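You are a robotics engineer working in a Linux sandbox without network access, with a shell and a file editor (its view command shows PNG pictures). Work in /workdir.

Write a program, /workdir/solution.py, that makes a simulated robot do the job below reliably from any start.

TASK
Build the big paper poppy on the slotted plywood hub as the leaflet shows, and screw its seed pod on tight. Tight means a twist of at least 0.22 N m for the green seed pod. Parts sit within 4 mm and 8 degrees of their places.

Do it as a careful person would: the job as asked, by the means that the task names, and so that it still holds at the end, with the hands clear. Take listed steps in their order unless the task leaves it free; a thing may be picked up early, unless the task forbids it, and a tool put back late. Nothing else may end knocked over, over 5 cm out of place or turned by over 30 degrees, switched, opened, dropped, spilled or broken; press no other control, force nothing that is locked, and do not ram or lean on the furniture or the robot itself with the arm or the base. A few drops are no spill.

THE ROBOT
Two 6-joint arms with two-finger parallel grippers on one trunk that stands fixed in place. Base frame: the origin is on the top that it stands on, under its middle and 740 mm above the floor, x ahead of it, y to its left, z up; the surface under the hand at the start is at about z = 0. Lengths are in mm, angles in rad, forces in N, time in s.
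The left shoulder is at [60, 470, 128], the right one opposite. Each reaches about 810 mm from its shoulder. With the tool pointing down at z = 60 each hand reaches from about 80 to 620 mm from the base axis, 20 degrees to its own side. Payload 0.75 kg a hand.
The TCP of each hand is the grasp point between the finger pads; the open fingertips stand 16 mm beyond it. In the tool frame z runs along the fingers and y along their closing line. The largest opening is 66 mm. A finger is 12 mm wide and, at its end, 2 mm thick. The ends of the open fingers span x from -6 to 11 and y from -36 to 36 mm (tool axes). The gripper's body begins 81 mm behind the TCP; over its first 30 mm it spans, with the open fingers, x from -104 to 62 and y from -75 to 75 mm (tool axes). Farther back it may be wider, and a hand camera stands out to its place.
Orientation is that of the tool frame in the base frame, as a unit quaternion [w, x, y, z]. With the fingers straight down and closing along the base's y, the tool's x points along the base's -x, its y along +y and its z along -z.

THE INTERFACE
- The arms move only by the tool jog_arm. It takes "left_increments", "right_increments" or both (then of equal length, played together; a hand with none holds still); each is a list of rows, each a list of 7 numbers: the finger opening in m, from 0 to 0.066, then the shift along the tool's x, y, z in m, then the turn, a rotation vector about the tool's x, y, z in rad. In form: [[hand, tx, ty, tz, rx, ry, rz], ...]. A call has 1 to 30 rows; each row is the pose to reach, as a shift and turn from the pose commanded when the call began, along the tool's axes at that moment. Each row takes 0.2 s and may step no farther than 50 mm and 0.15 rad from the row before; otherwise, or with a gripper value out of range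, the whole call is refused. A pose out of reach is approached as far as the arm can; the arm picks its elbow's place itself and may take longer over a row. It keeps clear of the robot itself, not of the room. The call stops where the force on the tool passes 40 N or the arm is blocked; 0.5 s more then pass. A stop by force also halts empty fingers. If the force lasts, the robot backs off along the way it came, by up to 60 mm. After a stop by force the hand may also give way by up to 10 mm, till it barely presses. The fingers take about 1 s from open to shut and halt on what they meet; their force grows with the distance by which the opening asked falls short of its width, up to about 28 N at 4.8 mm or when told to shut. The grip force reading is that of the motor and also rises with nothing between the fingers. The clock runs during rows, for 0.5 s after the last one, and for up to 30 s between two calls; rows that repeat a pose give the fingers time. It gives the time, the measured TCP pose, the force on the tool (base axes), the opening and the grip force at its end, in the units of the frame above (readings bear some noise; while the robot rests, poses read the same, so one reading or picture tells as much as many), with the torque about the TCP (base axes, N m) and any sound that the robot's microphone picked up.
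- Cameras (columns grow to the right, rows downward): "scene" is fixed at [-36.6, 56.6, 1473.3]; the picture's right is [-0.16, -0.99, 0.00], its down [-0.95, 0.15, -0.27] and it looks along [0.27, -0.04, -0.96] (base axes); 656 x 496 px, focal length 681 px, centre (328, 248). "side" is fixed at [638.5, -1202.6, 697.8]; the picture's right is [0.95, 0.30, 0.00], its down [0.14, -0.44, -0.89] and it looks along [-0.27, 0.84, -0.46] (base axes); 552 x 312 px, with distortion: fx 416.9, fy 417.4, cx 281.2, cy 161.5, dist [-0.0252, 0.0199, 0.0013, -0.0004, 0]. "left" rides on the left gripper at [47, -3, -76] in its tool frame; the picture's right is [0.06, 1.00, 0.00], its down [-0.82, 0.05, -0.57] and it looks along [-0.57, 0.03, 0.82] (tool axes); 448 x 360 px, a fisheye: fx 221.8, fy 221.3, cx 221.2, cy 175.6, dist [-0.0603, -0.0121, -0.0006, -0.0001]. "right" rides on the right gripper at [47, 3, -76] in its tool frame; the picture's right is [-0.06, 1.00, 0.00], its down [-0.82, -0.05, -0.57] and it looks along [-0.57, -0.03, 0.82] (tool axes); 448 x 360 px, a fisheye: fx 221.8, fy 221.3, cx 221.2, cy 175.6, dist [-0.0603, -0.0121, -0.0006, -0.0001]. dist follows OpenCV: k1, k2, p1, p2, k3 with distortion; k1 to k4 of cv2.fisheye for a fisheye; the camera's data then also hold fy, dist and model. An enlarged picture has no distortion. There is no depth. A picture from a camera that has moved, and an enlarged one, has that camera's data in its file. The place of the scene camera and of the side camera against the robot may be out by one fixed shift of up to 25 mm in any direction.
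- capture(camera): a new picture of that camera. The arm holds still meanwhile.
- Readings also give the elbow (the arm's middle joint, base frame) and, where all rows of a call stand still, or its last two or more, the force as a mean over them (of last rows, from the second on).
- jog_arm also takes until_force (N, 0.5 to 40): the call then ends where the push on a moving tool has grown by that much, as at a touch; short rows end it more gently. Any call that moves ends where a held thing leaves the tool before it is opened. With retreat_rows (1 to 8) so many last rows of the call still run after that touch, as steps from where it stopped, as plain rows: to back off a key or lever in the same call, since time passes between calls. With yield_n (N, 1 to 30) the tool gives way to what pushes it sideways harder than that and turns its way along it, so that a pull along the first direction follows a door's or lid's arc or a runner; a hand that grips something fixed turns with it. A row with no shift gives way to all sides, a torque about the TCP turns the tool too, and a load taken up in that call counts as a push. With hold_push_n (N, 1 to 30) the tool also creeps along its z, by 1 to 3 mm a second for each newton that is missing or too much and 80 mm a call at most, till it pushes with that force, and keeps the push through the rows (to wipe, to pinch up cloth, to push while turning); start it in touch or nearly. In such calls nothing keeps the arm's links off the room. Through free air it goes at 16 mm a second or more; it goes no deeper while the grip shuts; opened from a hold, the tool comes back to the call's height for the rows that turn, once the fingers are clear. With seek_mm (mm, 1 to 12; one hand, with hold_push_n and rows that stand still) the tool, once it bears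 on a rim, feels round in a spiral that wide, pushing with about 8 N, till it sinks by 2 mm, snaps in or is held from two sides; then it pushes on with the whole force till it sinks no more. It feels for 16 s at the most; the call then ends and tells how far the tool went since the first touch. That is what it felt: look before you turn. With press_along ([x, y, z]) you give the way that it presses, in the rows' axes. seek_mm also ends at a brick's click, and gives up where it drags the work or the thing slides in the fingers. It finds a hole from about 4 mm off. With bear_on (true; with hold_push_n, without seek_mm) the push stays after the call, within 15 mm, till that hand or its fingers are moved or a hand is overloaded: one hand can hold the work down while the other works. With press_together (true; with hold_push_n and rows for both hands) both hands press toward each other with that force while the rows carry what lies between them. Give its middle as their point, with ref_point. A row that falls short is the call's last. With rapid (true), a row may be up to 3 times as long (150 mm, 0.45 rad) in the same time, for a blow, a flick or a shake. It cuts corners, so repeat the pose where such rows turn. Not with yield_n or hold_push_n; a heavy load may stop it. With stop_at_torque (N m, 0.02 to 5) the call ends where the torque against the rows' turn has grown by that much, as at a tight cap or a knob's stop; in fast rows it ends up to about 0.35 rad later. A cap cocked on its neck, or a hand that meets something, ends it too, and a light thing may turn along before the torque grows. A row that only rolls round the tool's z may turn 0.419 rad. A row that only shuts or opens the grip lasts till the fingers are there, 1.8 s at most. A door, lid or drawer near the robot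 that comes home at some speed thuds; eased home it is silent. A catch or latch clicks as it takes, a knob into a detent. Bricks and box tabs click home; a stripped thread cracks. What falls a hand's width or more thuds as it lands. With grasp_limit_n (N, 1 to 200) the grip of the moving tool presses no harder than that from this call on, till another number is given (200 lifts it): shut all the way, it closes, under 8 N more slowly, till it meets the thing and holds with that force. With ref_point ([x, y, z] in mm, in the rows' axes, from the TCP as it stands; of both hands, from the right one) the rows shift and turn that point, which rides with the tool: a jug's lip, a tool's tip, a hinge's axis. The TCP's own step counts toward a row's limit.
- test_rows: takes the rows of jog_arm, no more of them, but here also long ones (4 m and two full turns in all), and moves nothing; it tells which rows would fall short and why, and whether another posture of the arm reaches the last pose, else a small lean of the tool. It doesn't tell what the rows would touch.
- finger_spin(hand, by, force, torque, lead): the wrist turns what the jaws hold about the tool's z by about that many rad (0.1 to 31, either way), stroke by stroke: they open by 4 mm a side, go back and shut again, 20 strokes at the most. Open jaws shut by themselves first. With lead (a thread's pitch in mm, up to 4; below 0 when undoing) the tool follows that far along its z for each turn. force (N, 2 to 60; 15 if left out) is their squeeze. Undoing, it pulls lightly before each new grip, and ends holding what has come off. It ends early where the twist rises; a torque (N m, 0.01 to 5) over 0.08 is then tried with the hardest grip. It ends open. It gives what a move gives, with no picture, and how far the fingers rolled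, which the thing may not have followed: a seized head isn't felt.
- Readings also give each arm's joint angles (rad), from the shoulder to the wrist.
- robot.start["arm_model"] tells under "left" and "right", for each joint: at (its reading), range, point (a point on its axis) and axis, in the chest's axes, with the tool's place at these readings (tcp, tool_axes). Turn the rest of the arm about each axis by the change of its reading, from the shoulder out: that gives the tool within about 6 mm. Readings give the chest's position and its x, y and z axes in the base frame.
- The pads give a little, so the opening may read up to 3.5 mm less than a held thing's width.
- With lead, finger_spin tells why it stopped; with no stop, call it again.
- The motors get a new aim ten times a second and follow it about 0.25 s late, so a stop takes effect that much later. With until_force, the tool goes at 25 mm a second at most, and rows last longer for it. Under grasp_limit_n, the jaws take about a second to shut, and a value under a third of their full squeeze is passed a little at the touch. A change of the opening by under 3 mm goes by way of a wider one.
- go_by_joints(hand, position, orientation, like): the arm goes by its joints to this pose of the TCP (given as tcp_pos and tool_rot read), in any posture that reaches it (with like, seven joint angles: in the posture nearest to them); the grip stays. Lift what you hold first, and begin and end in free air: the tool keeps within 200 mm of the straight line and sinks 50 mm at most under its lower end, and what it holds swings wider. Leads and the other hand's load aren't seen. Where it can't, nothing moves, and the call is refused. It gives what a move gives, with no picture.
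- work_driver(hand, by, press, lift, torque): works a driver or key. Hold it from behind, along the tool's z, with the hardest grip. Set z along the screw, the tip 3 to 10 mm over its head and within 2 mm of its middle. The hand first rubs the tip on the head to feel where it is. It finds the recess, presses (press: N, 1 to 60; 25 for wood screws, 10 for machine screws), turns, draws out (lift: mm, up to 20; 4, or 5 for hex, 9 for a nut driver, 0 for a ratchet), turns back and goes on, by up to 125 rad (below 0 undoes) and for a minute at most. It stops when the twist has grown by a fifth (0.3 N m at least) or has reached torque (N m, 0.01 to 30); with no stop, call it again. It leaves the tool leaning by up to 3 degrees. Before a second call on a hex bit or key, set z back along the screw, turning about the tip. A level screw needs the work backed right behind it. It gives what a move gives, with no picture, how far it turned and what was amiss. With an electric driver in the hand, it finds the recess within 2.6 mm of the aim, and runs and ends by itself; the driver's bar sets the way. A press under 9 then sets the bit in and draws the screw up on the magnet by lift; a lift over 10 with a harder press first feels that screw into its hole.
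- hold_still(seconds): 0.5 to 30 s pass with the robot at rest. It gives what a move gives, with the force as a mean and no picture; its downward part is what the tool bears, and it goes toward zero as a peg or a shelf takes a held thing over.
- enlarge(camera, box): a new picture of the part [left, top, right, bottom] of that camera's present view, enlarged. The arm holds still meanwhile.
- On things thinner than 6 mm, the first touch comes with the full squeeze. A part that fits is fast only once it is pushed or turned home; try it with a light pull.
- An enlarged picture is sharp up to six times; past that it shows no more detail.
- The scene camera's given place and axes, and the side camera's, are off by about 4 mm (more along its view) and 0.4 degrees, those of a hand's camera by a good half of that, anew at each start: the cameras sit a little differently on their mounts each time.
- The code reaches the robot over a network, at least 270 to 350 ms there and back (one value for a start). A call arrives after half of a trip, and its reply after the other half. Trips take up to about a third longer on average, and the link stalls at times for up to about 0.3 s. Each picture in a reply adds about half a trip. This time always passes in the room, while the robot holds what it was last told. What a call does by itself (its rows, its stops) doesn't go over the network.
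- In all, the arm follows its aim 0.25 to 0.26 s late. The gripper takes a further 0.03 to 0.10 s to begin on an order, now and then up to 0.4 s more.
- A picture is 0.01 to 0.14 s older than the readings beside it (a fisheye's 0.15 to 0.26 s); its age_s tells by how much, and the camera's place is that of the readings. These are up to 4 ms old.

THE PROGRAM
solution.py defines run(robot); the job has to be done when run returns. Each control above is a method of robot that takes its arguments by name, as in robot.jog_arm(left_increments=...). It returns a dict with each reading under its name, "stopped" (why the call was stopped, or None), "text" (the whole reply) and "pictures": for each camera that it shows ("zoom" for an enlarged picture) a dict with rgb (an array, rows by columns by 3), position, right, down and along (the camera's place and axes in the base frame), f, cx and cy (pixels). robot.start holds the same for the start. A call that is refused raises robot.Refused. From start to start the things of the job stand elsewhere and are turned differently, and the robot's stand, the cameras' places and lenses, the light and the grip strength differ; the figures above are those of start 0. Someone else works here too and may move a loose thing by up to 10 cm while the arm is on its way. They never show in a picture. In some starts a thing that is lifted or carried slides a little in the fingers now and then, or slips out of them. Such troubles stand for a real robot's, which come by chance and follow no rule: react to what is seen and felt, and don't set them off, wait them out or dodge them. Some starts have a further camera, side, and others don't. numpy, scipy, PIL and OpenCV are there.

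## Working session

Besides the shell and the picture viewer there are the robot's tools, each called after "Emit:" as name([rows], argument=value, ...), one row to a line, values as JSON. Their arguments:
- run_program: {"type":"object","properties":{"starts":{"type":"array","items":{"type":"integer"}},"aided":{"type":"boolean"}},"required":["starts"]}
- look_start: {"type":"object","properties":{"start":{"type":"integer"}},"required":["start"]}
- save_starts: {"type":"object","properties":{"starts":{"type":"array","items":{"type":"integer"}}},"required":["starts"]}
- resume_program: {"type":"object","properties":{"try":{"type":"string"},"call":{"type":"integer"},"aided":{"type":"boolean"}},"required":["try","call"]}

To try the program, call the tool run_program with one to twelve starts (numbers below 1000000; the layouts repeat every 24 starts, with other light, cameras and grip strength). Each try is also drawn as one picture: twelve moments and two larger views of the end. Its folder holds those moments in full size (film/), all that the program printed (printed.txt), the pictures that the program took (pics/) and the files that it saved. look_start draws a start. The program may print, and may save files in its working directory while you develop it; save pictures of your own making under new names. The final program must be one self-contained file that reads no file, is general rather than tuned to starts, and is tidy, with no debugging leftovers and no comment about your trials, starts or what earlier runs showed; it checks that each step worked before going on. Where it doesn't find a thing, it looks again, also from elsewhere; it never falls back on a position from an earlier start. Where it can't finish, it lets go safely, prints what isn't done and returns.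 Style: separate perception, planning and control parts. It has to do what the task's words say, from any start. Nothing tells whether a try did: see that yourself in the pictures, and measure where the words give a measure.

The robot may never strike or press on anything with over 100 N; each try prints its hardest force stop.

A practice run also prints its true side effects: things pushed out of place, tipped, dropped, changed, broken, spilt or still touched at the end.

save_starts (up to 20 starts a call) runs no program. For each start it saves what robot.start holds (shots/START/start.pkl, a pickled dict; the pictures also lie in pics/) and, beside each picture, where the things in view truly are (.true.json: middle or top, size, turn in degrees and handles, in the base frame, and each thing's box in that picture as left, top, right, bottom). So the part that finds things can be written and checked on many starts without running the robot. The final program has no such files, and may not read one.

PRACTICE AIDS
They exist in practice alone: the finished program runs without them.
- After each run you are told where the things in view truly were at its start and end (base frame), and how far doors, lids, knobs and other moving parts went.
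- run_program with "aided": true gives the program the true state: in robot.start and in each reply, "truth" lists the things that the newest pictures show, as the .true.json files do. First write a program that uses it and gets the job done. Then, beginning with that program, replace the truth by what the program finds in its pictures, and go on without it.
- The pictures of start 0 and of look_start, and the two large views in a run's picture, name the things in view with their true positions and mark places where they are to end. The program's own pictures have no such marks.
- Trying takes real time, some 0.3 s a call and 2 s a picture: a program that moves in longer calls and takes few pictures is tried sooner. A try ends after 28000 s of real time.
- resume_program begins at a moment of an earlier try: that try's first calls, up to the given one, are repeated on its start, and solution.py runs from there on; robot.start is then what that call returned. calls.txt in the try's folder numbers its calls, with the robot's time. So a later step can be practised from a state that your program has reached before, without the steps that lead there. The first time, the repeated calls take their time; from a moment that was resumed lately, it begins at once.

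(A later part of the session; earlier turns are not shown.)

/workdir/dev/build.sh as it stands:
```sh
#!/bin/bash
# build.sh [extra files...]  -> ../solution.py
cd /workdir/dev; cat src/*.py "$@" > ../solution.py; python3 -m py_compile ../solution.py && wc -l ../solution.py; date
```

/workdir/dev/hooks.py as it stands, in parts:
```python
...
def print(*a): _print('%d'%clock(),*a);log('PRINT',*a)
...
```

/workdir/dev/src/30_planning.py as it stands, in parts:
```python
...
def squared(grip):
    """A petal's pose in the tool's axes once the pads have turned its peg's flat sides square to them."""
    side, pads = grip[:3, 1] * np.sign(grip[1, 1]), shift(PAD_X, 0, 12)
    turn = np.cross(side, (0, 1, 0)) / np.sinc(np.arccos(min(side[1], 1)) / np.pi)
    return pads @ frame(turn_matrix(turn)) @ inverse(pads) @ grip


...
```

```bash
cd /workdir/dev; for r in 045_start17 045_start77; do echo $r; grep -E "roll 0.16|pod height|roll 2.75.*True" ../runs/$r/log.txt | tail -48 | sed -E 's/\(0.03,\) \{\} stopped False//; s/\{.stop_at_torque.: 0.16\}//' | cut -c1-120 | head -36; done
```

```text
045_start17
1410   roll 0.16  j6 -2.42 Mz 0.24 [-0.6 -0.4 14.4] z 68.03
1414   roll 0.16  j6 -2.27 Mz 0.28 [ 0.  -0.1 17.3] z 65.65
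1419   pod height 0.05 [357.5 32.6 -0.2 | yaw 28.1 tilt 0.0] T[360.0 26.0 50.0 | yaw -158.0 tilt 0.0]
1447   pod height 0.85 [358.1 32.8 -0.0 | yaw 28.2 tilt 0.0] T[360.0 26.0 50.0 | yaw -158.0 tilt 0.0]
1460   roll 2.75 (0.1, 1.25)  stopped True j6 -2.71 Mz -0.17 [ 1.  -1.   0.1] z 75.35
1465   roll 0.16  j6 -2.56 Mz 0.17 [ 1.8 -2.5 12.6] z 72.56
1469   roll 0.16  j6 -2.42 Mz 0.43 [-2.5  1.1 12.8] z 67.42
1474   pod height 0.16 [355.3 35.3 -0.0 | yaw 28.7 tilt 0.0] T[358.0 28.0 50.0 | yaw -157.0 tilt 0.0]
1481   roll 2.75 (0.1, 1.25)  stopped True j6 -2.70 Mz -0.15 [ 1.  -0.5  0.4] z 77.28
1486   roll 0.16  j6 -2.56 Mz 0.22 [-0.1 -0.4 13.8] z 74.11
1490   roll 0.16  j6 -2.42 Mz 0.33 [ 3.3 -4.2 16.1] z 71.23
1493   roll 0.16  j6 -2.29 Mz 0.29 [ 1.8 -3.5 16.2] z 65.30
1499   pod height 0.36 [359.0 35.3 -0.2 | yaw 33.4 tilt 0.0] T[362.0 29.0 50.0 | yaw -158.0 tilt 0.0]
1508   roll 2.75 (0.1, 1.25)  stopped True j6 -2.71 Mz -0.21 [ 4.  -3.8  3.3] z 76.28
1513   roll 0.16  j6 -2.56 Mz 0.19 [ 1.9 -3.1 13.2] z 73.57
1517   roll 0.16  j6 -2.42 Mz 0.36 [ 1.9 -3.5 14.1] z 70.82
1521   roll 0.16  j6 -2.28 Mz 0.31 [-0.8 -1.1 14. ] z 65.34
1526   pod height 0.18 [363.9 34.0 -0.4 | yaw 36.8 tilt 0.0] T[367.0 27.0 50.0 | yaw -155.0 tilt 0.0]
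1533   roll 2.75 (0.1, 1.25)  stopped True j6 -2.70 Mz -0.12 [-0.1  0.2  0.2] z 77.32
1538   roll 0.16  j6 -2.56 Mz 0.20 [ 0.7 -0.5 13.1] z 74.01
1542   roll 0.16  j6 -2.42 Mz 0.38 [-1.3 -0.3 11.7] z 66.71
1547   pod height 0.30 [362.6 35.6 -0.2 | yaw 38.5 tilt 0.0] T[365.0 29.0 50.0 | yaw -153.0 tilt 0.0]
1554   roll 2.75 (0.1, 1.25)  stopped True j6 -2.72 Mz -0.10 [ 0.2 -1.   0.1] z 75.88
1559   roll 0.16  j6 -2.58 Mz 0.22 [ 0.9 -1.7 12.2] z 72.69
1563   roll 0.16  j6 -2.44 Mz 0.50 [ 1.5 -4.6 16. ] z 66.90
1567   pod height 0.31 [360.5 39.5 -0.5 | yaw 38.4 tilt 0.0] T[363.0 33.0 50.0 | yaw -154.0 tilt 0.0]
1575   roll 2.75 (0.1, 1.25)  stopped True j6 -2.70 Mz -0.11 [ 0.9 -0.9  1.1] z 76.14
1580   roll 0.16  j6 -2.57 Mz 0.27 [ 0.5 -1.2 14.3] z 73.37
1583   roll 0.16  j6 -2.43 Mz 0.37 [ 2.4 -2.5 12.2] z 65.81
1588   pod height 0.29 [362.9 40.2 -0.3 | yaw 42.3 tilt 0.0] T[366.0 34.0 50.0 | yaw -150.0 tilt 0.0]
1596   roll 2.75 (0.1, 1.25)  stopped True j6 -2.57 Mz -0.15 [ 0.6 -1.5  0.1] z 75.63
1601   roll 0.16  j6 -2.42 Mz 0.26 [ 1.7 -3.1 13.9] z 72.76
1605   roll 0.16  j6 -2.28 Mz 0.33 [-1.2  1.1 12.6] z 65.92
1610   pod height 0.37 [361.5 41.9 -0.3 | yaw 43.5 tilt 0.0] T[364.0 35.0 50.0 | yaw -149.0 tilt 0.0]
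1618   roll 2.75 (0.1, 1.25)  stopped True j6 -2.59 Mz -0.17 [ 3.3 -2.5  1.2] z 75.43
1623   roll 0.16  j6 -2.44 Mz 0.21 [ 3.7 -3.9 14.7] z 72.35
045_start77
1042   roll 0.16  j6 -2.50 Mz 0.33 [ 0.6  3.8 13. ] z 73.71
1045   roll 0.16  j6 -2.36 Mz 0.27 [ 2.2  1.7 15.5] z 70.78
1048   roll 0.16  j6 -2.21 Mz 0.27 [ 1.3  3.5 15.7] z 65.00
1053   pod height 0.22 [249.4 -33.7 -0.7 | yaw -20.7 tilt 0.0] T[250.0 -34.0 50.0 | yaw 95.0 tilt 0.0]
1061   roll 2.75 (0.1, 1.25)  stopped True j6 -2.71 Mz -0.14 [ 0.4  2.2 -0.3] z 75.73
1065   roll 0.16  j6 -2.57 Mz 0.39 [-0.3 -0.4 12.1] z 73.48
1068   roll 0.16  j6 -2.42 Mz 0.27 [ 1.   4.9 15.9] z 70.46
1072   roll 0.16  j6 -2.28 Mz 0.31 [ 1.3  2.  15. ] z 64.98
1077   pod height 0.29 [247.8 -35.5 -1.2 | yaw -15.9 tilt 0.0] T[249.0 -35.0 50.0 | yaw 95.0 tilt 0.0]
1084   roll 2.75 (0.1, 1.25)  stopped True j6 -2.70 Mz -0.15 [ 0.5  1.5 -0.5] z 76.34
1088   roll 0.16  j6 -2.55 Mz 0.40 [ 1.3  3.1 14.7] z 73.74
1092   roll 0.16  j6 -2.40 Mz 0.29 [ 0.7  1.3 13.1] z 70.75
1095   roll 0.16  j6 -2.26 Mz 0.29 [ 0.7  2.3 13.6] z 64.99
1100   pod height 0.26 [245.2 -32.4 -1.1 | yaw -11.5 tilt 0.0] T[247.0 -32.0 50.0 | yaw 98.0 tilt 0.0]
1107   roll 2.75 (0.1, 1.25)  stopped True j6 -2.69 Mz -0.17 [1.1 2.6 1.6] z 75.23
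1112   roll 0.16  j6 -2.55 Mz 0.37 [ 0.9  1.9 12.2] z 73.19
1115   roll 0.16  j6 -2.41 Mz 0.22 [ 1.2  2.6 12.9] z 70.53
1119   roll 0.16  j6 -2.27 Mz 0.30 [ 1.5  2.4 13.8] z 65.26
1123   pod height 0.37 [243.8 -32.1 -1.0 | yaw -8.7 tilt 0.0] T[245.0 -31.0 50.0 | yaw 97.0 tilt 0.0]
1131   roll 2.75 (0.1, 1.25)  stopped True j6 -2.63 Mz -0.19 [0.2 2.2 1.5] z 75.81
1135   roll 0.16  j6 -2.48 Mz 0.33 [ 1.6  2.2 12.6] z 73.33
1139   roll 0.16  j6 -2.34 Mz 0.31 [ 1.4  2.1 13.8] z 70.91
1142   roll 0.16  j6 -2.20 Mz 0.31 [ 1.3  1.9 12.6] z 65.39
1147   pod height 0.43 [241.6 -29.1 -1.1 | yaw -6.5 tilt 0.0] T[243.0 -28.0 50.0 | yaw 99.0 tilt 0.0]
1154   roll 2.75 (0.1, 1.25)  stopped True j6 -2.62 Mz -0.14 [ 0.7  1.7 -0.2] z 75.27
1159   roll 0.16  j6 -2.48 Mz 0.32 [ 0.  -1.  12.3] z 72.69
1162   roll 0.16  j6 -2.33 Mz 0.30 [ 1.9  1.3 13.9] z 66.82
1167   pod height 0.31 [241.7 -30.9 -1.1 | yaw -3.9 tilt 0.0] T[243.0 -30.0 50.0 | yaw 101.0 tilt 0.0]
1174   roll 2.75 (0.1, 1.25)  stopped True j6 -2.66 Mz -0.12 [0.6 2.2 0.9] z 74.84
1178   roll 0.16  j6 -2.52 Mz 0.27 [ 0.2  0.5 12.1] z 72.37
1182   roll 0.16  j6 -2.38 Mz 0.39 [-0.1  0.9 12.1] z 66.84
1186   pod height 0.46 [241.4 -32.4 -0.9 | yaw -0.5 tilt 0.0] T[243.0 -32.0 50.0 | yaw 105.0 tilt 0.0]
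1195   roll 2.75 (0.1, 1.25)  stopped True j6 -2.69 Mz -0.14 [1.  2.8 1.4] z 76.58
1199   roll 0.16  j6 -2.55 Mz 0.29 [ 0.1  0.  13.1] z 74.08
1203   roll 0.16  j6 -2.40 Mz 0.31 [ 1.3  3.3 14.3] z 70.78
1206   roll 0.16  j6 -2.27 Mz 0.32 [ 1.1  0.5 14.5] z 64.81
```

```bash
cd /workdir/dev; ./build.sh dbg.py hooks.py; python3 - <<'EOF'
import re
src=open('/workdir/solution.py').read()
print(src.count('taken_at'), src.count('squared('))
EOF
```

```text
3007 ../solution.py
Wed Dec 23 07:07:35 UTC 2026
7 2
```

Emit:
run_program(starts=[210,206,230,217,218,220,222,224,225,227,228,229], aided=true)

```text
start 210: the program ran to its end; ended at 1431 s after 766 calls; force stops 0; side effects: none; picture: runs/050_start210/film.png
truly, at the start (base frame, mm): slotted plywood hub middle [406.0, -93.0, 30.0], turned -50.0 degrees; large red petal middle [113.0, 307.0, 8.0], turned 93.0 degrees; large red petal middle [454.0, 343.0, 8.0], turned -38.0 degrees; large red petal middle [285.0, 94.0, 36.0], turned 90.0 degrees; large red petal middle [457.0, 94.0, 36.0], turned 90.0 degrees; small orange petal middle [179.0, -40.0, 9.0], turned 103.0 degrees; small orange petal middle [469.0, -419.0, 53.0], turned -100.0 degrees; small orange petal middle [120.0, -210.0, 9.0], turned -112.0 degrees; small orange petal middle [526.0, -538.0, 9.0], turned 87.0 degrees; black stamen ring middle [280.0, -251.0, 6.0], turned 1.0 degrees; green seed pod middle [427.0, -246.0, 15.0], turned -13.0 degrees; large petal board middle [371.0, 113.0, 14.0], turned -90.0 degrees; small petal board middle [398.0, -425.0, 14.0], turned -100.0 degrees; leaflet middle [655.0, -223.0, 133.0], turned -86.0 degrees
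truly, at the end (base frame, mm): slotted plywood hub middle [217.0, -73.0, 30.0], turned 46.0 degrees; large red petal middle [291.0, 3.0, 30.0], turned 46.0 degrees; large red petal middle [293.0, -147.0, 30.0], turned -44.0 degrees; large red petal middle [142.0, 1.0, 30.0], turned 136.0 degrees; large red petal middle [144.0, -149.0, 30.0], turned -134.0 degrees; small orange petal middle [218.0, -145.0, 49.0], turned -89.0 degrees; small orange petal middle [218.0, -2.0, 49.0], turned 89.0 degrees; small orange petal middle [146.0, -75.0, 49.0], turned -178.0 degrees; small orange petal middle [289.0, -73.0, 49.0], turned 1.0 degrees; black stamen ring middle [217.0, -73.0, 44.0], turned -20.0 degrees; green seed pod middle [217.0, -73.0, 65.0], turned -22.0 degrees; large petal board middle [370.0, 112.0, 14.0], turned -90.0 degrees; small petal board middle [398.0, -425.0, 14.0], turned -100.0 degrees
490 Setback: something has slipped in the left hand.
1366 The poppy is built, and its seed pod has borne a twist of 0.26 N m.
1430 ne 3004, in preload
    arm.roll(-0.9,0.1);mz.append(round(float(arm.moment[2]),2));arm.relax();arm.grip(48);a.append(ang())
                                                                                                  ~~~^^
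  File "solution.py", line 2998, in ang
    b.measure_pod(arm,0);t=[truth_pose(x) for x in _TRUTH[0] if 'pod' in x['name']][0]
    ~~~~~~~~~~~~~^^^^^^^
  File "solution.py", line 2861, in g
    r=f(self,*a,**k)
  File "solution.py", line 2592, in measure_pod
    self.measure_flower(view, 6)
    ~~~~~~~~~~~~~~~~~~~^^^^^^^^^
  File "solution.py", line 2343, in measure_flower
    raise Setback("the hub isn't where it was")
<run_path>.Setback: the hub isn't where it was

start 206: the program ran to its end; ended at 1217 s after 651 calls; force stops 0; side effects: none; picture: runs/050_start206/film.png
truly, at the start (base frame, mm): slotted plywood hub middle [300.0, -50.0, 30.0], turned -90.0 degrees; large red petal middle [250.0, 394.0, 8.0], turned 84.0 degrees; large red petal middle [408.0, 357.0, 8.0], turned -1.0 degrees; large red petal middle [217.0, 214.0, 36.0], turned 79.0 degrees; large red petal middle [385.0, 180.0, 36.0], turned 79.0 degrees; small orange petal middle [69.0, -198.0, 9.0], turned 24.0 degrees; small orange petal middle [481.0, -63.0, 9.0], turned 61.0 degrees; small orange petal middle [213.0, -400.0, 12.0], turned -30.0 degrees; small orange petal middle [464.0, -338.0, 9.0], turned -23.0 degrees; black stamen ring middle [177.0, -37.0, 6.0], turned -10.0 degrees; green seed pod middle [410.0, 33.0, 15.0], turned 74.0 degrees; large petal board middle [305.0, 215.0, 14.0], turned -101.0 degrees; small petal board middle [304.0, -304.0, 14.0], turned -90.0 degrees; leaflet middle [663.0, -78.0, 133.0], turned -89.0 degrees
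truly, at the end (base frame, mm): slotted plywood hub middle [247.0, -41.0, 30.0], turned -120.0 degrees; large red petal middle [193.0, -133.0, 30.0], turned -120.0 degrees; large red petal middle [300.0, 50.0, 30.0], turned 60.0 degrees; large red petal middle [155.0, 12.0, 30.0], turned 150.0 degrees; large red petal middle [339.0, -95.0, 30.0], turned -30.0 degrees; small orange petal middle [178.0, -59.0, 49.0], turned -166.0 degrees; small orange petal middle [265.0, -111.0, 49.0], turned -76.0 degrees; small orange petal middle [316.0, -24.0, 49.0], turned 14.0 degrees; small orange petal middle [229.0, 28.0, 49.0], turned 105.0 degrees; black stamen ring middle [248.0, -41.0, 44.0], turned 134.0 degrees; green seed pod middle [247.0, -41.0, 65.0], turned -138.0 degrees; small petal board middle [309.0, -294.0, 14.0], turned -93.0 degrees; large petal board middle [304.0, 216.0, 14.0], turned -102.0 degrees; leaflet middle [663.0, -78.0, 133.0], turned -89.0 degrees
1139 The poppy is built, and its seed pod has borne a twist of 0.48 N m.
1213 PRELOAD undo [-0.46, -0.41, -0.32, -0.22, -0.17, -0.1] undone 69 beyond seat stop 13.9

start 230: the program ran to its end; ended at 1326 s after 715 calls; force stops 0; side effects: none; picture: runs/050_start230/film.png
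truly, at the start (base frame, mm): slotted plywood hub middle [300.0, -50.0, 30.0], turned -90.0 degrees; large red petal middle [250.0, 394.0, 8.0], turned 84.0 degrees; large red petal middle [408.0, 357.0, 8.0], turned -1.0 degrees; large red petal middle [217.0, 214.0, 36.0], turned 79.0 degrees; large red petal middle [385.0, 180.0, 36.0], turned 79.0 degrees; small orange petal middle [69.0, -198.0, 9.0], turned 24.0 degrees; small orange petal middle [481.0, -63.0, 9.0], turned 61.0 degrees; small orange petal middle [213.0, -400.0, 12.0], turned -30.0 degrees; small orange petal middle [464.0, -338.0, 9.0], turned -23.0 degrees; black stamen ring middle [177.0, -37.0, 6.0], turned -10.0 degrees; green seed pod middle [410.0, 33.0, 15.0], turned 74.0 degrees; large petal board middle [305.0, 215.0, 14.0], turned -101.0 degrees; small petal board middle [304.0, -304.0, 14.0], turned -90.0 degrees; leaflet middle [663.0, -78.0, 133.0], turned -89.0 degrees
truly, at the end (base frame, mm): slotted plywood hub middle [250.0, -34.0, 30.0], turned -64.0 degrees; large red petal middle [296.0, -129.0, 30.0], turned -64.0 degrees; large red petal middle [204.0, 62.0, 30.0], turned 116.0 degrees; large red petal middle [345.0, 13.0, 30.0], turned 26.0 degrees; large red petal middle [155.0, -80.0, 30.0], turned -154.0 degrees; small orange petal middle [317.0, -57.0, 49.0], turned -19.0 degrees; small orange petal middle [227.0, -101.0, 49.0], turned -109.0 degrees; small orange petal middle [274.0, 34.0, 49.0], turned 71.0 degrees; small orange petal middle [183.0, -10.0, 49.0], turned 161.0 degrees; black stamen ring middle [251.0, -33.0, 44.0], turned -178.0 degrees; green seed pod middle [250.0, -34.0, 65.0], turned -101.0 degrees; large petal board middle [305.0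, 215.0, 14.0], turned -101.0 degrees; small petal board middle [307.0, -296.0, 14.0], turned -92.0 degrees; leaflet middle [663.0, -78.0, 133.0], turned -89.0 degrees
420 Setback: something has slipped in the left hand.
1264 The poppy is built, and its seed pod has borne a twist of 0.42 N m.
1325 ne 3004, in preload
    arm.roll(-0.9,0.1);mz.append(round(float(arm.moment[2]),2));arm.relax();arm.grip(48);a.append(ang())
                                                                                                  ~~~^^
  File "solution.py", line 2998, in ang
    b.measure_pod(arm,0);t=[truth_pose(x) for x in _TRUTH[0] if 'pod' in x['name']][0]
    ~~~~~~~~~~~~~^^^^^^^
  File "solution.py", line 2861, in g
    r=f(self,*a,**k)
  File "solution.py", line 2592, in measure_pod
    self.measure_flower(view, 6)
    ~~~~~~~~~~~~~~~~~~~^^^^^^^^^
  File "solution.py", line 2343, in measure_flower
    raise Setback("the hub isn't where it was")
<run_path>.Setback: the hub isn't where it was

start 217: the program ran to its end; ended at 1092 s after 582 calls; force stops 0; side effects: none; picture: runs/050_start217/film.png
truly, at the start (base frame, mm): slotted plywood hub middle [301.0, -71.0, 30.0], turned -94.0 degrees; large red petal middle [236.0, 356.0, 14.0], turned -69.0 degrees; large red petal middle [470.0, 410.0, 8.0], turned 18.0 degrees; large red petal middle [285.0, 194.0, 36.0], turned 90.0 degrees; large red petal middle [481.0, 105.0, 20.0], turned 151.0 degrees; small orange petal middle [229.0, -281.0, 15.0], turned -43.0 degrees; small orange petal middle [507.0, -54.0, 9.0], turned 113.0 degrees; small orange petal middle [285.0, -414.0, 53.0], turned -90.0 degrees; small orange petal middle [460.0, -476.0, 9.0], turned 41.0 degrees; black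 stamen ring middle [101.0, -31.0, 6.0], turned 11.0 degrees; green seed pod middle [140.0, -152.0, 15.0], turned -105.0 degrees; large petal board middle [371.0, 213.0, 14.0], turned -90.0 degrees; small petal board middle [354.0, -304.0, 14.0], turned -90.0 degrees; leaflet middle [702.0, -70.0, 133.0], turned -91.0 degrees
truly, at the end (base frame, mm): slotted plywood hub middle [304.0, -18.0, 30.0], turned -123.0 degrees; large red petal middle [215.0, 39.0, 30.0], turned 147.0 degrees; large red petal middle [246.0, -107.0, 30.0], turned -123.0 degrees; large red petal middle [393.0, -75.0, 30.0], turned -33.0 degrees; large red petal middle [360.0, 71.0, 30.0], turned 57.0 degrees; small orange petal middle [289.0, 52.0, 49.0], turned 102.0 degrees; small orange petal middle [374.0, -3.0, 49.0], turned 12.0 degrees; small orange petal middle [319.0, -88.0, 49.0], turned -78.0 degrees; small orange petal middle [234.0, -33.0, 49.0], turned -168.0 degrees; black stamen ring middle [304.0, -18.0, 44.0], turned -145.0 degrees; green seed pod middle [304.0, -18.0, 65.0], turned 40.0 degrees; large petal board middle [371.0, 213.0, 14.0], turned -90.0 degrees; small petal board middle [354.0, -304.0, 14.0], turned -90.0 degrees; leaflet middle [702.0, -70.0, 133.0], turned -91.0 degrees
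1012 The poppy is built, and its seed pod has borne a twist of 0.47 N m.
1088 PRELOAD undo [-0.48, -0.43, -0.42, -0.44, -0.43, -0.11] undone 54 beyond seat stop 13.0

start 218: the program ran to its end; ended at 1423 s after 770 calls; force stops 0; side effects: none; picture: runs/050_start218/film.png
truly, at the start (base frame, mm): slotted plywood hub middle [360.0, 73.0, 30.0], turned -99.0 degrees; large red petal middle [269.0, 499.0, 8.0], turned 179.0 degrees; large red petal middle [434.0, 496.0, 8.0], turned -96.0 degrees; large red petal middle [285.0, 294.0, 36.0], turned 90.0 degrees; large red petal middle [457.0, 294.0, 36.0], turned 90.0 degrees; small orange petal middle [123.0, 89.0, 9.0], turned -140.0 degrees; small orange petal middle [458.0, -148.0, 26.0], turned -173.0 degrees; small orange petal middle [339.0, -445.0, 9.0], turned -121.0 degrees; small orange petal middle [156.0, -270.0, 9.0], turned -126.0 degrees; black stamen ring middle [149.0, 320.0, 6.0], turned -33.0 degrees; green seed pod middle [502.0, -4.0, 15.0], turned -96.0 degrees; large petal board middle [371.0, 313.0, 14.0], turned -90.0 degrees; small petal board middle [407.0, -211.0, 14.0], turned -84.0 degrees; leaflet middle [683.0, 13.0, 133.0], turned -82.0 degrees
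truly, at the end (base frame, mm): slotted plywood hub middle [293.0, 29.0, 30.0], turned -32.0 degrees; large red petal middle [203.0, 85.0, 30.0], turned 148.0 degrees; large red petal middle [349.0, 119.0, 30.0], turned 58.0 degrees; large red petal middle [382.0, -28.0, 30.0], turned -32.0 degrees; large red petal middle [237.0, -61.0, 30.0], turned -122.0 degrees; small orange petal middle [308.0, -41.0, 49.0], turned -78.0 degrees; small orange petal middle [276.0, 98.0, 49.0], turned 104.0 degrees; small orange petal middle [363.0, 44.0, 49.0], turned 11.0 degrees; small orange petal middle [223.0, 14.0, 49.0], turned -168.0 degrees; black stamen ring middle [293.0, 30.0, 44.0], turned -102.0 degrees; green seed pod middle [293.0, 29.0, 65.0], turned 137.0 degrees; small petal board middle [407.0, -211.0, 14.0], turned -84.0 degrees; large petal board middle [371.0, 314.0, 14.0], turned -90.0 degrees; leaflet middle [683.0, 13.0, 133.0], turned -82.0 degrees
1359 The poppy is built, and its seed pod has borne a twist of 0.35 N m.
1422 ne 3004, in preload
    arm.roll(-0.9,0.1);mz.append(round(float(arm.moment[2]),2));arm.relax();arm.grip(48);a.append(ang())
                                                                                                  ~~~^^
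  File "solution.py", line 2998, in ang
    b.measure_pod(arm,0);t=[truth_pose(x) for x in _TRUTH[0] if 'pod' in x['name']][0]
    ~~~~~~~~~~~~~^^^^^^^
  File "solution.py", line 2861, in g
    r=f(self,*a,**k)
  File "solution.py", line 2592, in measure_pod
    self.measure_flower(view, 6)
    ~~~~~~~~~~~~~~~~~~~^^^^^^^^^
  File "solution.py", line 2343, in measure_flower
    raise Setback("the hub isn't where it was")
<run_path>.Setback: the hub isn't where it was

start 220: the program ran to its end; ended at 1207 s after 641 calls; force stops 0; side effects: none; picture: runs/050_start220/film.png
truly, at the start (base frame, mm): slotted plywood hub middle [347.0, 2.0, 30.0], turned -90.0 degrees; large red petal middle [285.0, 305.0, 20.0], turned 57.0 degrees; large red petal middle [586.0, 476.0, 8.0], turned 143.0 degrees; large red petal middle [163.0, -14.0, 8.0], turned -36.0 degrees; large red petal middle [493.0, 217.0, 18.0], turned -167.0 degrees; small orange petal middle [446.0, -159.0, 12.0], turned -52.0 degrees; small orange petal middle [474.0, -35.0, 9.0], turned -180.0 degrees; small orange petal middle [294.0, -371.0, 11.0], turned 30.0 degrees; small orange petal middle [466.0, -433.0, 9.0], turned 144.0 degrees; black stamen ring middle [511.0, 69.0, 6.0], turned -162.0 degrees; green seed pod middle [221.0, -214.0, 15.0], turned -157.0 degrees; small petal board middle [354.0, -254.0, 14.0], turned -90.0 degrees; large petal board middle [408.0, 253.0, 14.0], turned -88.0 degrees; leaflet middle [704.0, -14.0, 133.0], turned -93.0 degrees
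truly, at the end (base frame, mm): slotted plywood hub middle [307.0, -19.0, 30.0], turned -96.0 degrees; large red petal middle [319.0, 86.0, 30.0], turned 84.0 degrees; large red petal middle [413.0, -30.0, 30.0], turned -6.0 degrees; large red petal middle [202.0, -8.0, 30.0], turned 174.0 degrees; large red petal middle [296.0, -124.0, 30.0], turned -96.0 degrees; small orange petal middle [352.0, -75.0, 49.0], turned -51.0 degrees; small orange petal middle [262.0, 37.0, 49.0], turned 129.0 degrees; small orange petal middle [251.0, -64.0, 49.0], turned -141.0 degrees; small orange petal middle [363.0, 26.0, 49.0], turned 39.0 degrees; black stamen ring middle [308.0, -19.0, 44.0], turned 149.0 degrees; green seed pod middle [307.0, -19.0, 65.0], turned 14.0 degrees; small petal board middle [354.0, -254.0, 14.0], turned -90.0 degrees; large petal board middle [408.0, 253.0, 14.0], turned -88.0 degrees; leaflet middle [704.0, -14.0, 133.0], turned -93.0 degrees
773 Setback: the fingers missed the stamen ring.
1128 The poppy is built, and its seed pod has borne a twist of 0.43 N m.
1204 PRELOAD undo [-0.39, -0.26, -0.4, -0.44, -0.49, -0.14] undone 55 beyond seat stop 11.4

start 222: the program ran to its end; ended at 1340 s after 706 calls; force stops 0; side effects: none; picture: runs/050_start222/film.png
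truly, at the start (base frame, mm): slotted plywood hub middle [407.0, -68.0, 30.0], turned -77.0 degrees; large red petal middle [301.0, 495.0, 8.0], turned -46.0 degrees; large red petal middle [570.0, 367.0, 8.0], turned -87.0 degrees; large red petal middle [252.0, 237.0, 36.0], turned 92.0 degrees; large red petal middle [449.0, 156.0, 18.0], turned 89.0 degrees; small orange petal middle [287.0, -243.0, 53.0], turned -96.0 degrees; small orange petal middle [124.0, -236.0, 9.0], turned -93.0 degrees; small orange petal middle [326.0, -399.0, 9.0], turned 177.0 degrees; small orange petal middle [490.0, -292.0, 9.0], turned -62.0 degrees; black stamen ring middle [165.0, 1.0, 6.0], turned -81.0 degrees; green seed pod middle [263.0, -101.0, 15.0], turned -55.0 degrees; large petal board middle [337.0, 258.0, 14.0], turned -88.0 degrees; small petal board middle [354.0, -268.0, 14.0], turned -96.0 degrees; leaflet middle [646.0, 45.0, 133.0], turned -90.0 degrees
truly, at the end (base frame, mm): slotted plywood hub middle [346.0, 15.0, 30.0], turned -41.0 degrees; large red petal middle [277.0, -66.0, 30.0], turned -131.0 degrees; large red petal middle [426.0, -54.0, 30.0], turned -41.0 degrees; large red petal middle [415.0, 95.0, 30.0], turned 49.0 degrees; large red petal middle [266.0, 84.0, 30.0], turned 139.0 degrees; small orange petal middle [418.0, 20.0, 49.0], turned 4.0 degrees; small orange petal middle [275.0, 9.0, 49.0], turned -176.0 degrees; small orange petal middle [351.0, -57.0, 49.0], turned -86.0 degrees; small orange petal middle [341.0, 86.0, 49.0], turned 94.0 degrees; black stamen ring middle [346.0, 15.0, 44.0], turned 146.0 degrees; green seed pod middle [346.0, 15.0, 65.0], turned 169.0 degrees; large petal board middle [337.0, 258.0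, 14.0], turned -88.0 degrees; leaflet middle [646.0, 45.0, 133.0], turned -90.0 degrees; small petal board middle [353.0, -268.0, 14.0], turned -96.0 degrees
808 Setback: the right arm stopped: stopped in row 2 (right hand): the held thing left the tool; the commanded pose is now the measured one.
1262 The poppy is built, and its seed pod has borne a twist of 0.39 N m.
1336 PRELOAD undo [-0.44, -0.4, -0.28, -0.24, -0.19, -0.08] undone 66 beyond seat stop 11.3

start 224: the program ran to its end; ended at 1264 s after 673 calls; force stops 0; side effects: none; picture: runs/050_start224/film.png
truly, at the start (base frame, mm): slotted plywood hub middle [387.0, 98.0, 30.0], turned -97.0 degrees; large red petal middle [268.0, 530.0, 8.0], turned 11.0 degrees; large red petal middle [573.0, 410.0, 8.0], turned 22.0 degrees; large red petal middle [0.0, 176.0, 8.0], turned 176.0 degrees; large red petal middle [396.0, 277.0, 17.0], turned 171.0 degrees; small orange petal middle [97.0, -126.0, 9.0], turned 109.0 degrees; small orange petal middle [425.0, -68.0, 9.0], turned -86.0 degrees; small orange petal middle [279.0, -368.0, 9.0], turned 41.0 degrees; small orange petal middle [444.0, -333.0, 9.0], turned -34.0 degrees; black stamen ring middle [229.0, 129.0, 6.0], turned 44.0 degrees; green seed pod middle [193.0, -18.0, 15.0], turned 30.0 degrees; large petal board middle [321.0, 313.0, 14.0], turned -90.0 degrees; small petal board middle [233.0, -185.0, 14.0], turned -79.0 degrees; leaflet middle [636.0, 35.0, 133.0], turned -92.0 degrees
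truly, at the end (base frame, mm): slotted plywood hub middle [239.0, 75.0, 30.0], turned -98.0 degrees; large red petal middle [344.0, 60.0, 30.0], turned -8.0 degrees; large red petal middle [253.0, 180.0, 30.0], turned 82.0 degrees; large red petal middle [134.0, 89.0, 30.0], turned 172.0 degrees; large red petal middle [225.0, -30.0, 30.0], turned -98.0 degrees; small orange petal middle [182.0, 31.0, 49.0], turned -143.0 degrees; small orange petal middle [296.0, 118.0, 49.0], turned 37.0 degrees; small orange petal middle [282.0, 17.0, 49.0], turned -53.0 degrees; small orange petal middle [195.0, 132.0, 49.0], turned 127.0 degrees; black stamen ring middle [239.0, 75.0, 44.0], turned -83.0 degrees; green seed pod middle [239.0, 75.0, 65.0], turned -131.0 degrees; large petal board middle [321.0, 313.0, 14.0], turned -90.0 degrees; small petal board middle [233.0, -185.0, 14.0], turned -79.0 degrees; leaflet middle [636.0, 35.0, 133.0], turned -92.0 degrees
1181 The poppy is built, and its seed pod has borne a twist of 0.48 N m.
1261 PRELOAD undo [-0.43, -0.42, -0.3, -0.25, -0.17, -0.08] undone 68 beyond seat stop 11.1

start 225: the program ran to its end; ended at 2077 s after 846 calls; force stops 0; side effects: none; picture: runs/050_start225/film.png
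truly, at the start (base frame, mm): slotted plywood hub middle [379.0, -145.0, 30.0], turned 9.0 degrees; large red petal middle [120.0, 285.0, 8.0], turned -128.0 degrees; large red petal middle [635.0, 228.0, 8.0], turned -41.0 degrees; large red petal middle [238.0, 70.0, 12.0], turned 84.0 degrees; large red petal middle [450.0, 73.0, 36.0], turned 88.0 degrees; small orange petal middle [74.0, -240.0, 9.0], turned 81.0 degrees; small orange petal middle [436.0, -351.0, 53.0], turned -88.0 degrees; small orange petal middle [325.0, -616.0, 9.0], turned -93.0 degrees; small orange petal middle [522.0, -523.0, 9.0], turned -79.0 degrees; black stamen ring middle [221.0, -176.0, 6.0], turned 111.0 degrees; green seed pod middle [120.0, -1.0, 15.0], turned 79.0 degrees; large petal board middle [365.0, 96.0, 14.0], turned -92.0 degrees; small petal board middle [368.0, -372.0, 14.0], turned -88.0 degrees; leaflet middle [712.0, -230.0, 133.0], turned -88.0 degrees
truly, at the end (base frame, mm): slotted plywood hub middle [402.0, -147.0, 30.0], turned 55.0 degrees; large red petal middle [340.0, -234.0, 30.0], turned -125.0 degrees; large red petal middle [488.0, -209.0, 30.0], turned -35.0 degrees; large red petal middle [463.0, -61.0, 30.0], turned 55.0 degrees; large red petal middle [316.0, -85.0, 30.0], turned 145.0 degrees; small orange petal middle [76.0, -249.0, 9.0], turned 82.0 degrees; small orange petal middle [389.0, -75.0, 47.0], turned 100.0 degrees; small orange petal middle [325.0, -616.0, 9.0], turned -93.0 degrees; small orange petal middle [474.0, -136.0, 47.0], turned 10.0 degrees; black stamen ring middle [221.0, -176.0, 6.0], turned 111.0 degrees; green seed pod middle [120.0, -1.0, 15.0], turned 79.0 degrees; small petal board middle [367.0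, -372.0, 14.0], turned -87.0 degrees; large petal board middle [363.0, 95.0, 14.0], turned -93.0 degrees; leaflet middle [712.0, -230.0, 133.0], turned -88.0 degrees
2075 dev limit

start 227: the program ran to its end; ended at 1445 s after 714 calls; force stops 0; side effects: none; picture: runs/050_start227/film.png
truly, at the start (base frame, mm): slotted plywood hub middle [474.0, 87.0, 30.0], turned -78.0 degrees; large red petal middle [191.0, 617.0, 8.0], turned 83.0 degrees; large red petal middle [525.0, 617.0, 8.0], turned 92.0 degrees; large red petal middle [203.0, 296.0, 36.0], turned 104.0 degrees; large red petal middle [477.0, 304.0, 8.0], turned -3.0 degrees; small orange petal middle [266.0, -65.0, 19.0], turned -5.0 degrees; small orange petal middle [423.0, -86.0, 53.0], turned -90.0 degrees; small orange petal middle [269.0, -270.0, 9.0], turned -95.0 degrees; small orange petal middle [431.0, -326.0, 9.0], turned -26.0 degrees; black stamen ring middle [215.0, 120.0, 6.0], turned -124.0 degrees; green seed pod middle [106.0, -27.0, 15.0], turned 116.0 degrees; small petal board middle [354.0, -104.0, 14.0], turned -90.0 degrees; large petal board middle [282.0, 335.0, 14.0], turned -76.0 degrees; leaflet middle [709.0, 170.0, 133.0], turned -89.0 degrees
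truly, at the end (base frame, mm): slotted plywood hub middle [398.0, 148.0, 30.0], turned -25.0 degrees; large red petal middle [302.0, 193.0, 30.0], turned 155.0 degrees; large red petal middle [354.0, 52.0, 30.0], turned -115.0 degrees; large red petal middle [494.0, 104.0, 30.0], turned -25.0 degrees; large red petal middle [443.0, 244.0, 30.0], turned 65.0 degrees; small orange petal middle [374.0, 216.0, 49.0], turned 110.0 degrees; small orange petal middle [423.0, 81.0, 49.0], turned -70.0 degrees; small orange petal middle [331.0, 124.0, 49.0], turned -160.0 degrees; small orange petal middle [466.0, 173.0, 49.0], turned 20.0 degrees; black stamen ring middle [398.0, 147.0, 44.0], turned 120.0 degrees; green seed pod middle [398.0, 148.0, 65.0], turned 1.0 degrees; large petal board middle [282.0, 335.0, 14.0], turned -76.0 degrees; small petal board middle [354.0, -103.0, 14.0], turned -90.0 degrees; leaflet middle [709.0, 170.0, 133.0], turned -89.0 degrees
552 Setback: the left arm stopped: stopped in row 12 (left hand): the held thing left the tool; the commanded pose is now the measured one.
1009 Setback: the seed pod has moved.
1361 The poppy is built, and its seed pod has borne a twist of 0.40 N m.
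1441 PRELOAD undo [-0.36, -0.31, -0.26, -0.2, -0.18, -0.16] undone 68 beyond seat stop 10.6

start 228: the program ran to its end; ended at 1242 s after 672 calls; force stops 0; side effects: none; picture: runs/050_start228/film.png
truly, at the start (base frame, mm): slotted plywood hub middle [361.0, 194.0, 30.0], turned -8.0 degrees; large red petal middle [224.0, 593.0, 8.0], turned 175.0 degrees; large red petal middle [431.0, 527.0, 10.0], turned -9.0 degrees; large red petal middle [252.0, 377.0, 36.0], turned 91.0 degrees; large red petal middle [424.0, 381.0, 36.0], turned 91.0 degrees; small orange petal middle [136.0, 152.0, 9.0], turned 80.0 degrees; small orange petal middle [541.0, -219.0, 9.0], turned 50.0 degrees; small orange petal middle [218.0, -273.0, 9.0], turned 23.0 degrees; small orange petal middle [180.0, -25.0, 9.0], turned 160.0 degrees; black stamen ring middle [227.0, 248.0, 6.0], turned 84.0 degrees; green seed pod middle [199.0, -170.0, 15.0], turned -73.0 degrees; small petal board middle [354.0, -104.0, 14.0], turned -90.0 degrees; large petal board middle [338.0, 398.0, 14.0], turned -89.0 degrees; leaflet middle [666.0, 190.0, 133.0], turned -90.0 degrees
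truly, at the end (base frame, mm): slotted plywood hub middle [244.0, 72.0, 30.0], turned 51.0 degrees; large red petal middle [311.0, 154.0, 30.0], turned 51.0 degrees; large red petal middle [178.0, -11.0, 30.0], turned -129.0 degrees; large red petal middle [327.0, 5.0, 30.0], turned -39.0 degrees; large red petal middle [162.0, 138.0, 30.0], turned 141.0 degrees; small orange petal middle [252.0, 1.0, 49.0], turned -84.0 degrees; small orange petal middle [237.0, 143.0, 49.0], turned 96.0 degrees; small orange petal middle [315.0, 79.0, 49.0], turned 6.0 degrees; small orange petal middle [173.0, 65.0, 49.0], turned -174.0 degrees; black stamen ring middle [245.0, 73.0, 44.0], turned -50.0 degrees; green seed pod middle [244.0, 72.0, 65.0], turned 145.0 degrees; small petal board middle [354.0, -104.0, 14.0], turned -90.0 degrees; large petal board middle [338.0, 398.0, 14.0], turned -89.0 degrees; leaflet middle [666.0, 190.0, 133.0], turned -90.0 degrees
1182 The poppy is built, and its seed pod has borne a twist of 0.50 N m.
1241 ne 3004, in preload
    arm.roll(-0.9,0.1);mz.append(round(float(arm.moment[2]),2));arm.relax();arm.grip(48);a.append(ang())
                                                                                                  ~~~^^
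  File "solution.py", line 2998, in ang
    b.measure_pod(arm,0);t=[truth_pose(x) for x in _TRUTH[0] if 'pod' in x['name']][0]
    ~~~~~~~~~~~~~^^^^^^^
  File "solution.py", line 2861, in g
    r=f(self,*a,**k)
  File "solution.py", line 2592, in measure_pod
    self.measure_flower(view, 6)
    ~~~~~~~~~~~~~~~~~~~^^^^^^^^^
  File "solution.py", line 2343, in measure_flower
    raise Setback("the hub isn't where it was")
<run_path>.Setback: the hub isn't where it was

start 229: the program ran to its end; ended at 1224 s after 645 calls; force stops 0; side effects: none; picture: runs/050_start229/film.png
truly, at the start (base frame, mm): slotted plywood hub middle [415.0, -7.0, 30.0], turned -12.0 degrees; large red petal middle [261.0, 505.0, 8.0], turned 85.0 degrees; large red petal middle [478.0, 470.0, 8.0], turned -28.0 degrees; large red petal middle [235.0, 244.0, 36.0], turned 90.0 degrees; large red petal middle [422.0, 227.0, 18.0], turned -167.0 degrees; small orange petal middle [10.0, -247.0, 9.0], turned 145.0 degrees; small orange petal middle [492.0, -245.0, 9.0], turned 47.0 degrees; small orange petal middle [121.0, -10.0, 9.0], turned 171.0 degrees; small orange petal middle [323.0, -522.0, 9.0], turned -63.0 degrees; black stamen ring middle [275.0, 106.0, 6.0], turned 57.0 degrees; green seed pod middle [179.0, -123.0, 15.0], turned 13.0 degrees; small petal board middle [304.0, -254.0, 14.0], turned -90.0 degrees; large petal board middle [321.0, 263.0, 14.0], turned -90.0 degrees; leaflet middle [647.0, 51.0, 133.0], turned -89.0 degrees
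truly, at the end (base frame, mm): slotted plywood hub middle [350.0, 22.0, 30.0], turned -24.0 degrees; large red petal middle [307.0, -75.0, 30.0], turned -114.0 degrees; large red petal middle [253.0, 65.0, 30.0], turned 156.0 degrees; large red petal middle [447.0, -21.0, 30.0], turned -24.0 degrees; large red petal middle [392.0, 119.0, 30.0], turned 66.0 degrees; small orange petal middle [324.0, 88.0, 49.0], turned 111.0 degrees; small orange petal middle [417.0, 47.0, 49.0], turned 21.0 degrees; small orange petal middle [283.0, -4.0, 49.0], turned -159.0 degrees; small orange petal middle [376.0, -45.0, 49.0], turned -69.0 degrees; black stamen ring middle [351.0, 21.0, 44.0], turned -143.0 degrees; green seed pod middle [350.0, 22.0, 65.0], turned -121.0 degrees; large petal board middle [321.0, 263.0, 14.0], turned -90.0 degrees; leaflet middle [647.0, 51.0, 133.0], turned -89.0 degrees; small petal board middle [304.0, -254.0, 14.0], turned -90.0 degrees
149 Setback: the hub isn't where it was.
1142 The poppy is built, and its seed pod has borne a twist of 0.47 N m.
1221 PRELOAD undo [-0.52, -0.43, -0.33, -0.29, -0.21, -0.1] undone 67 beyond seat stop 11.5
```

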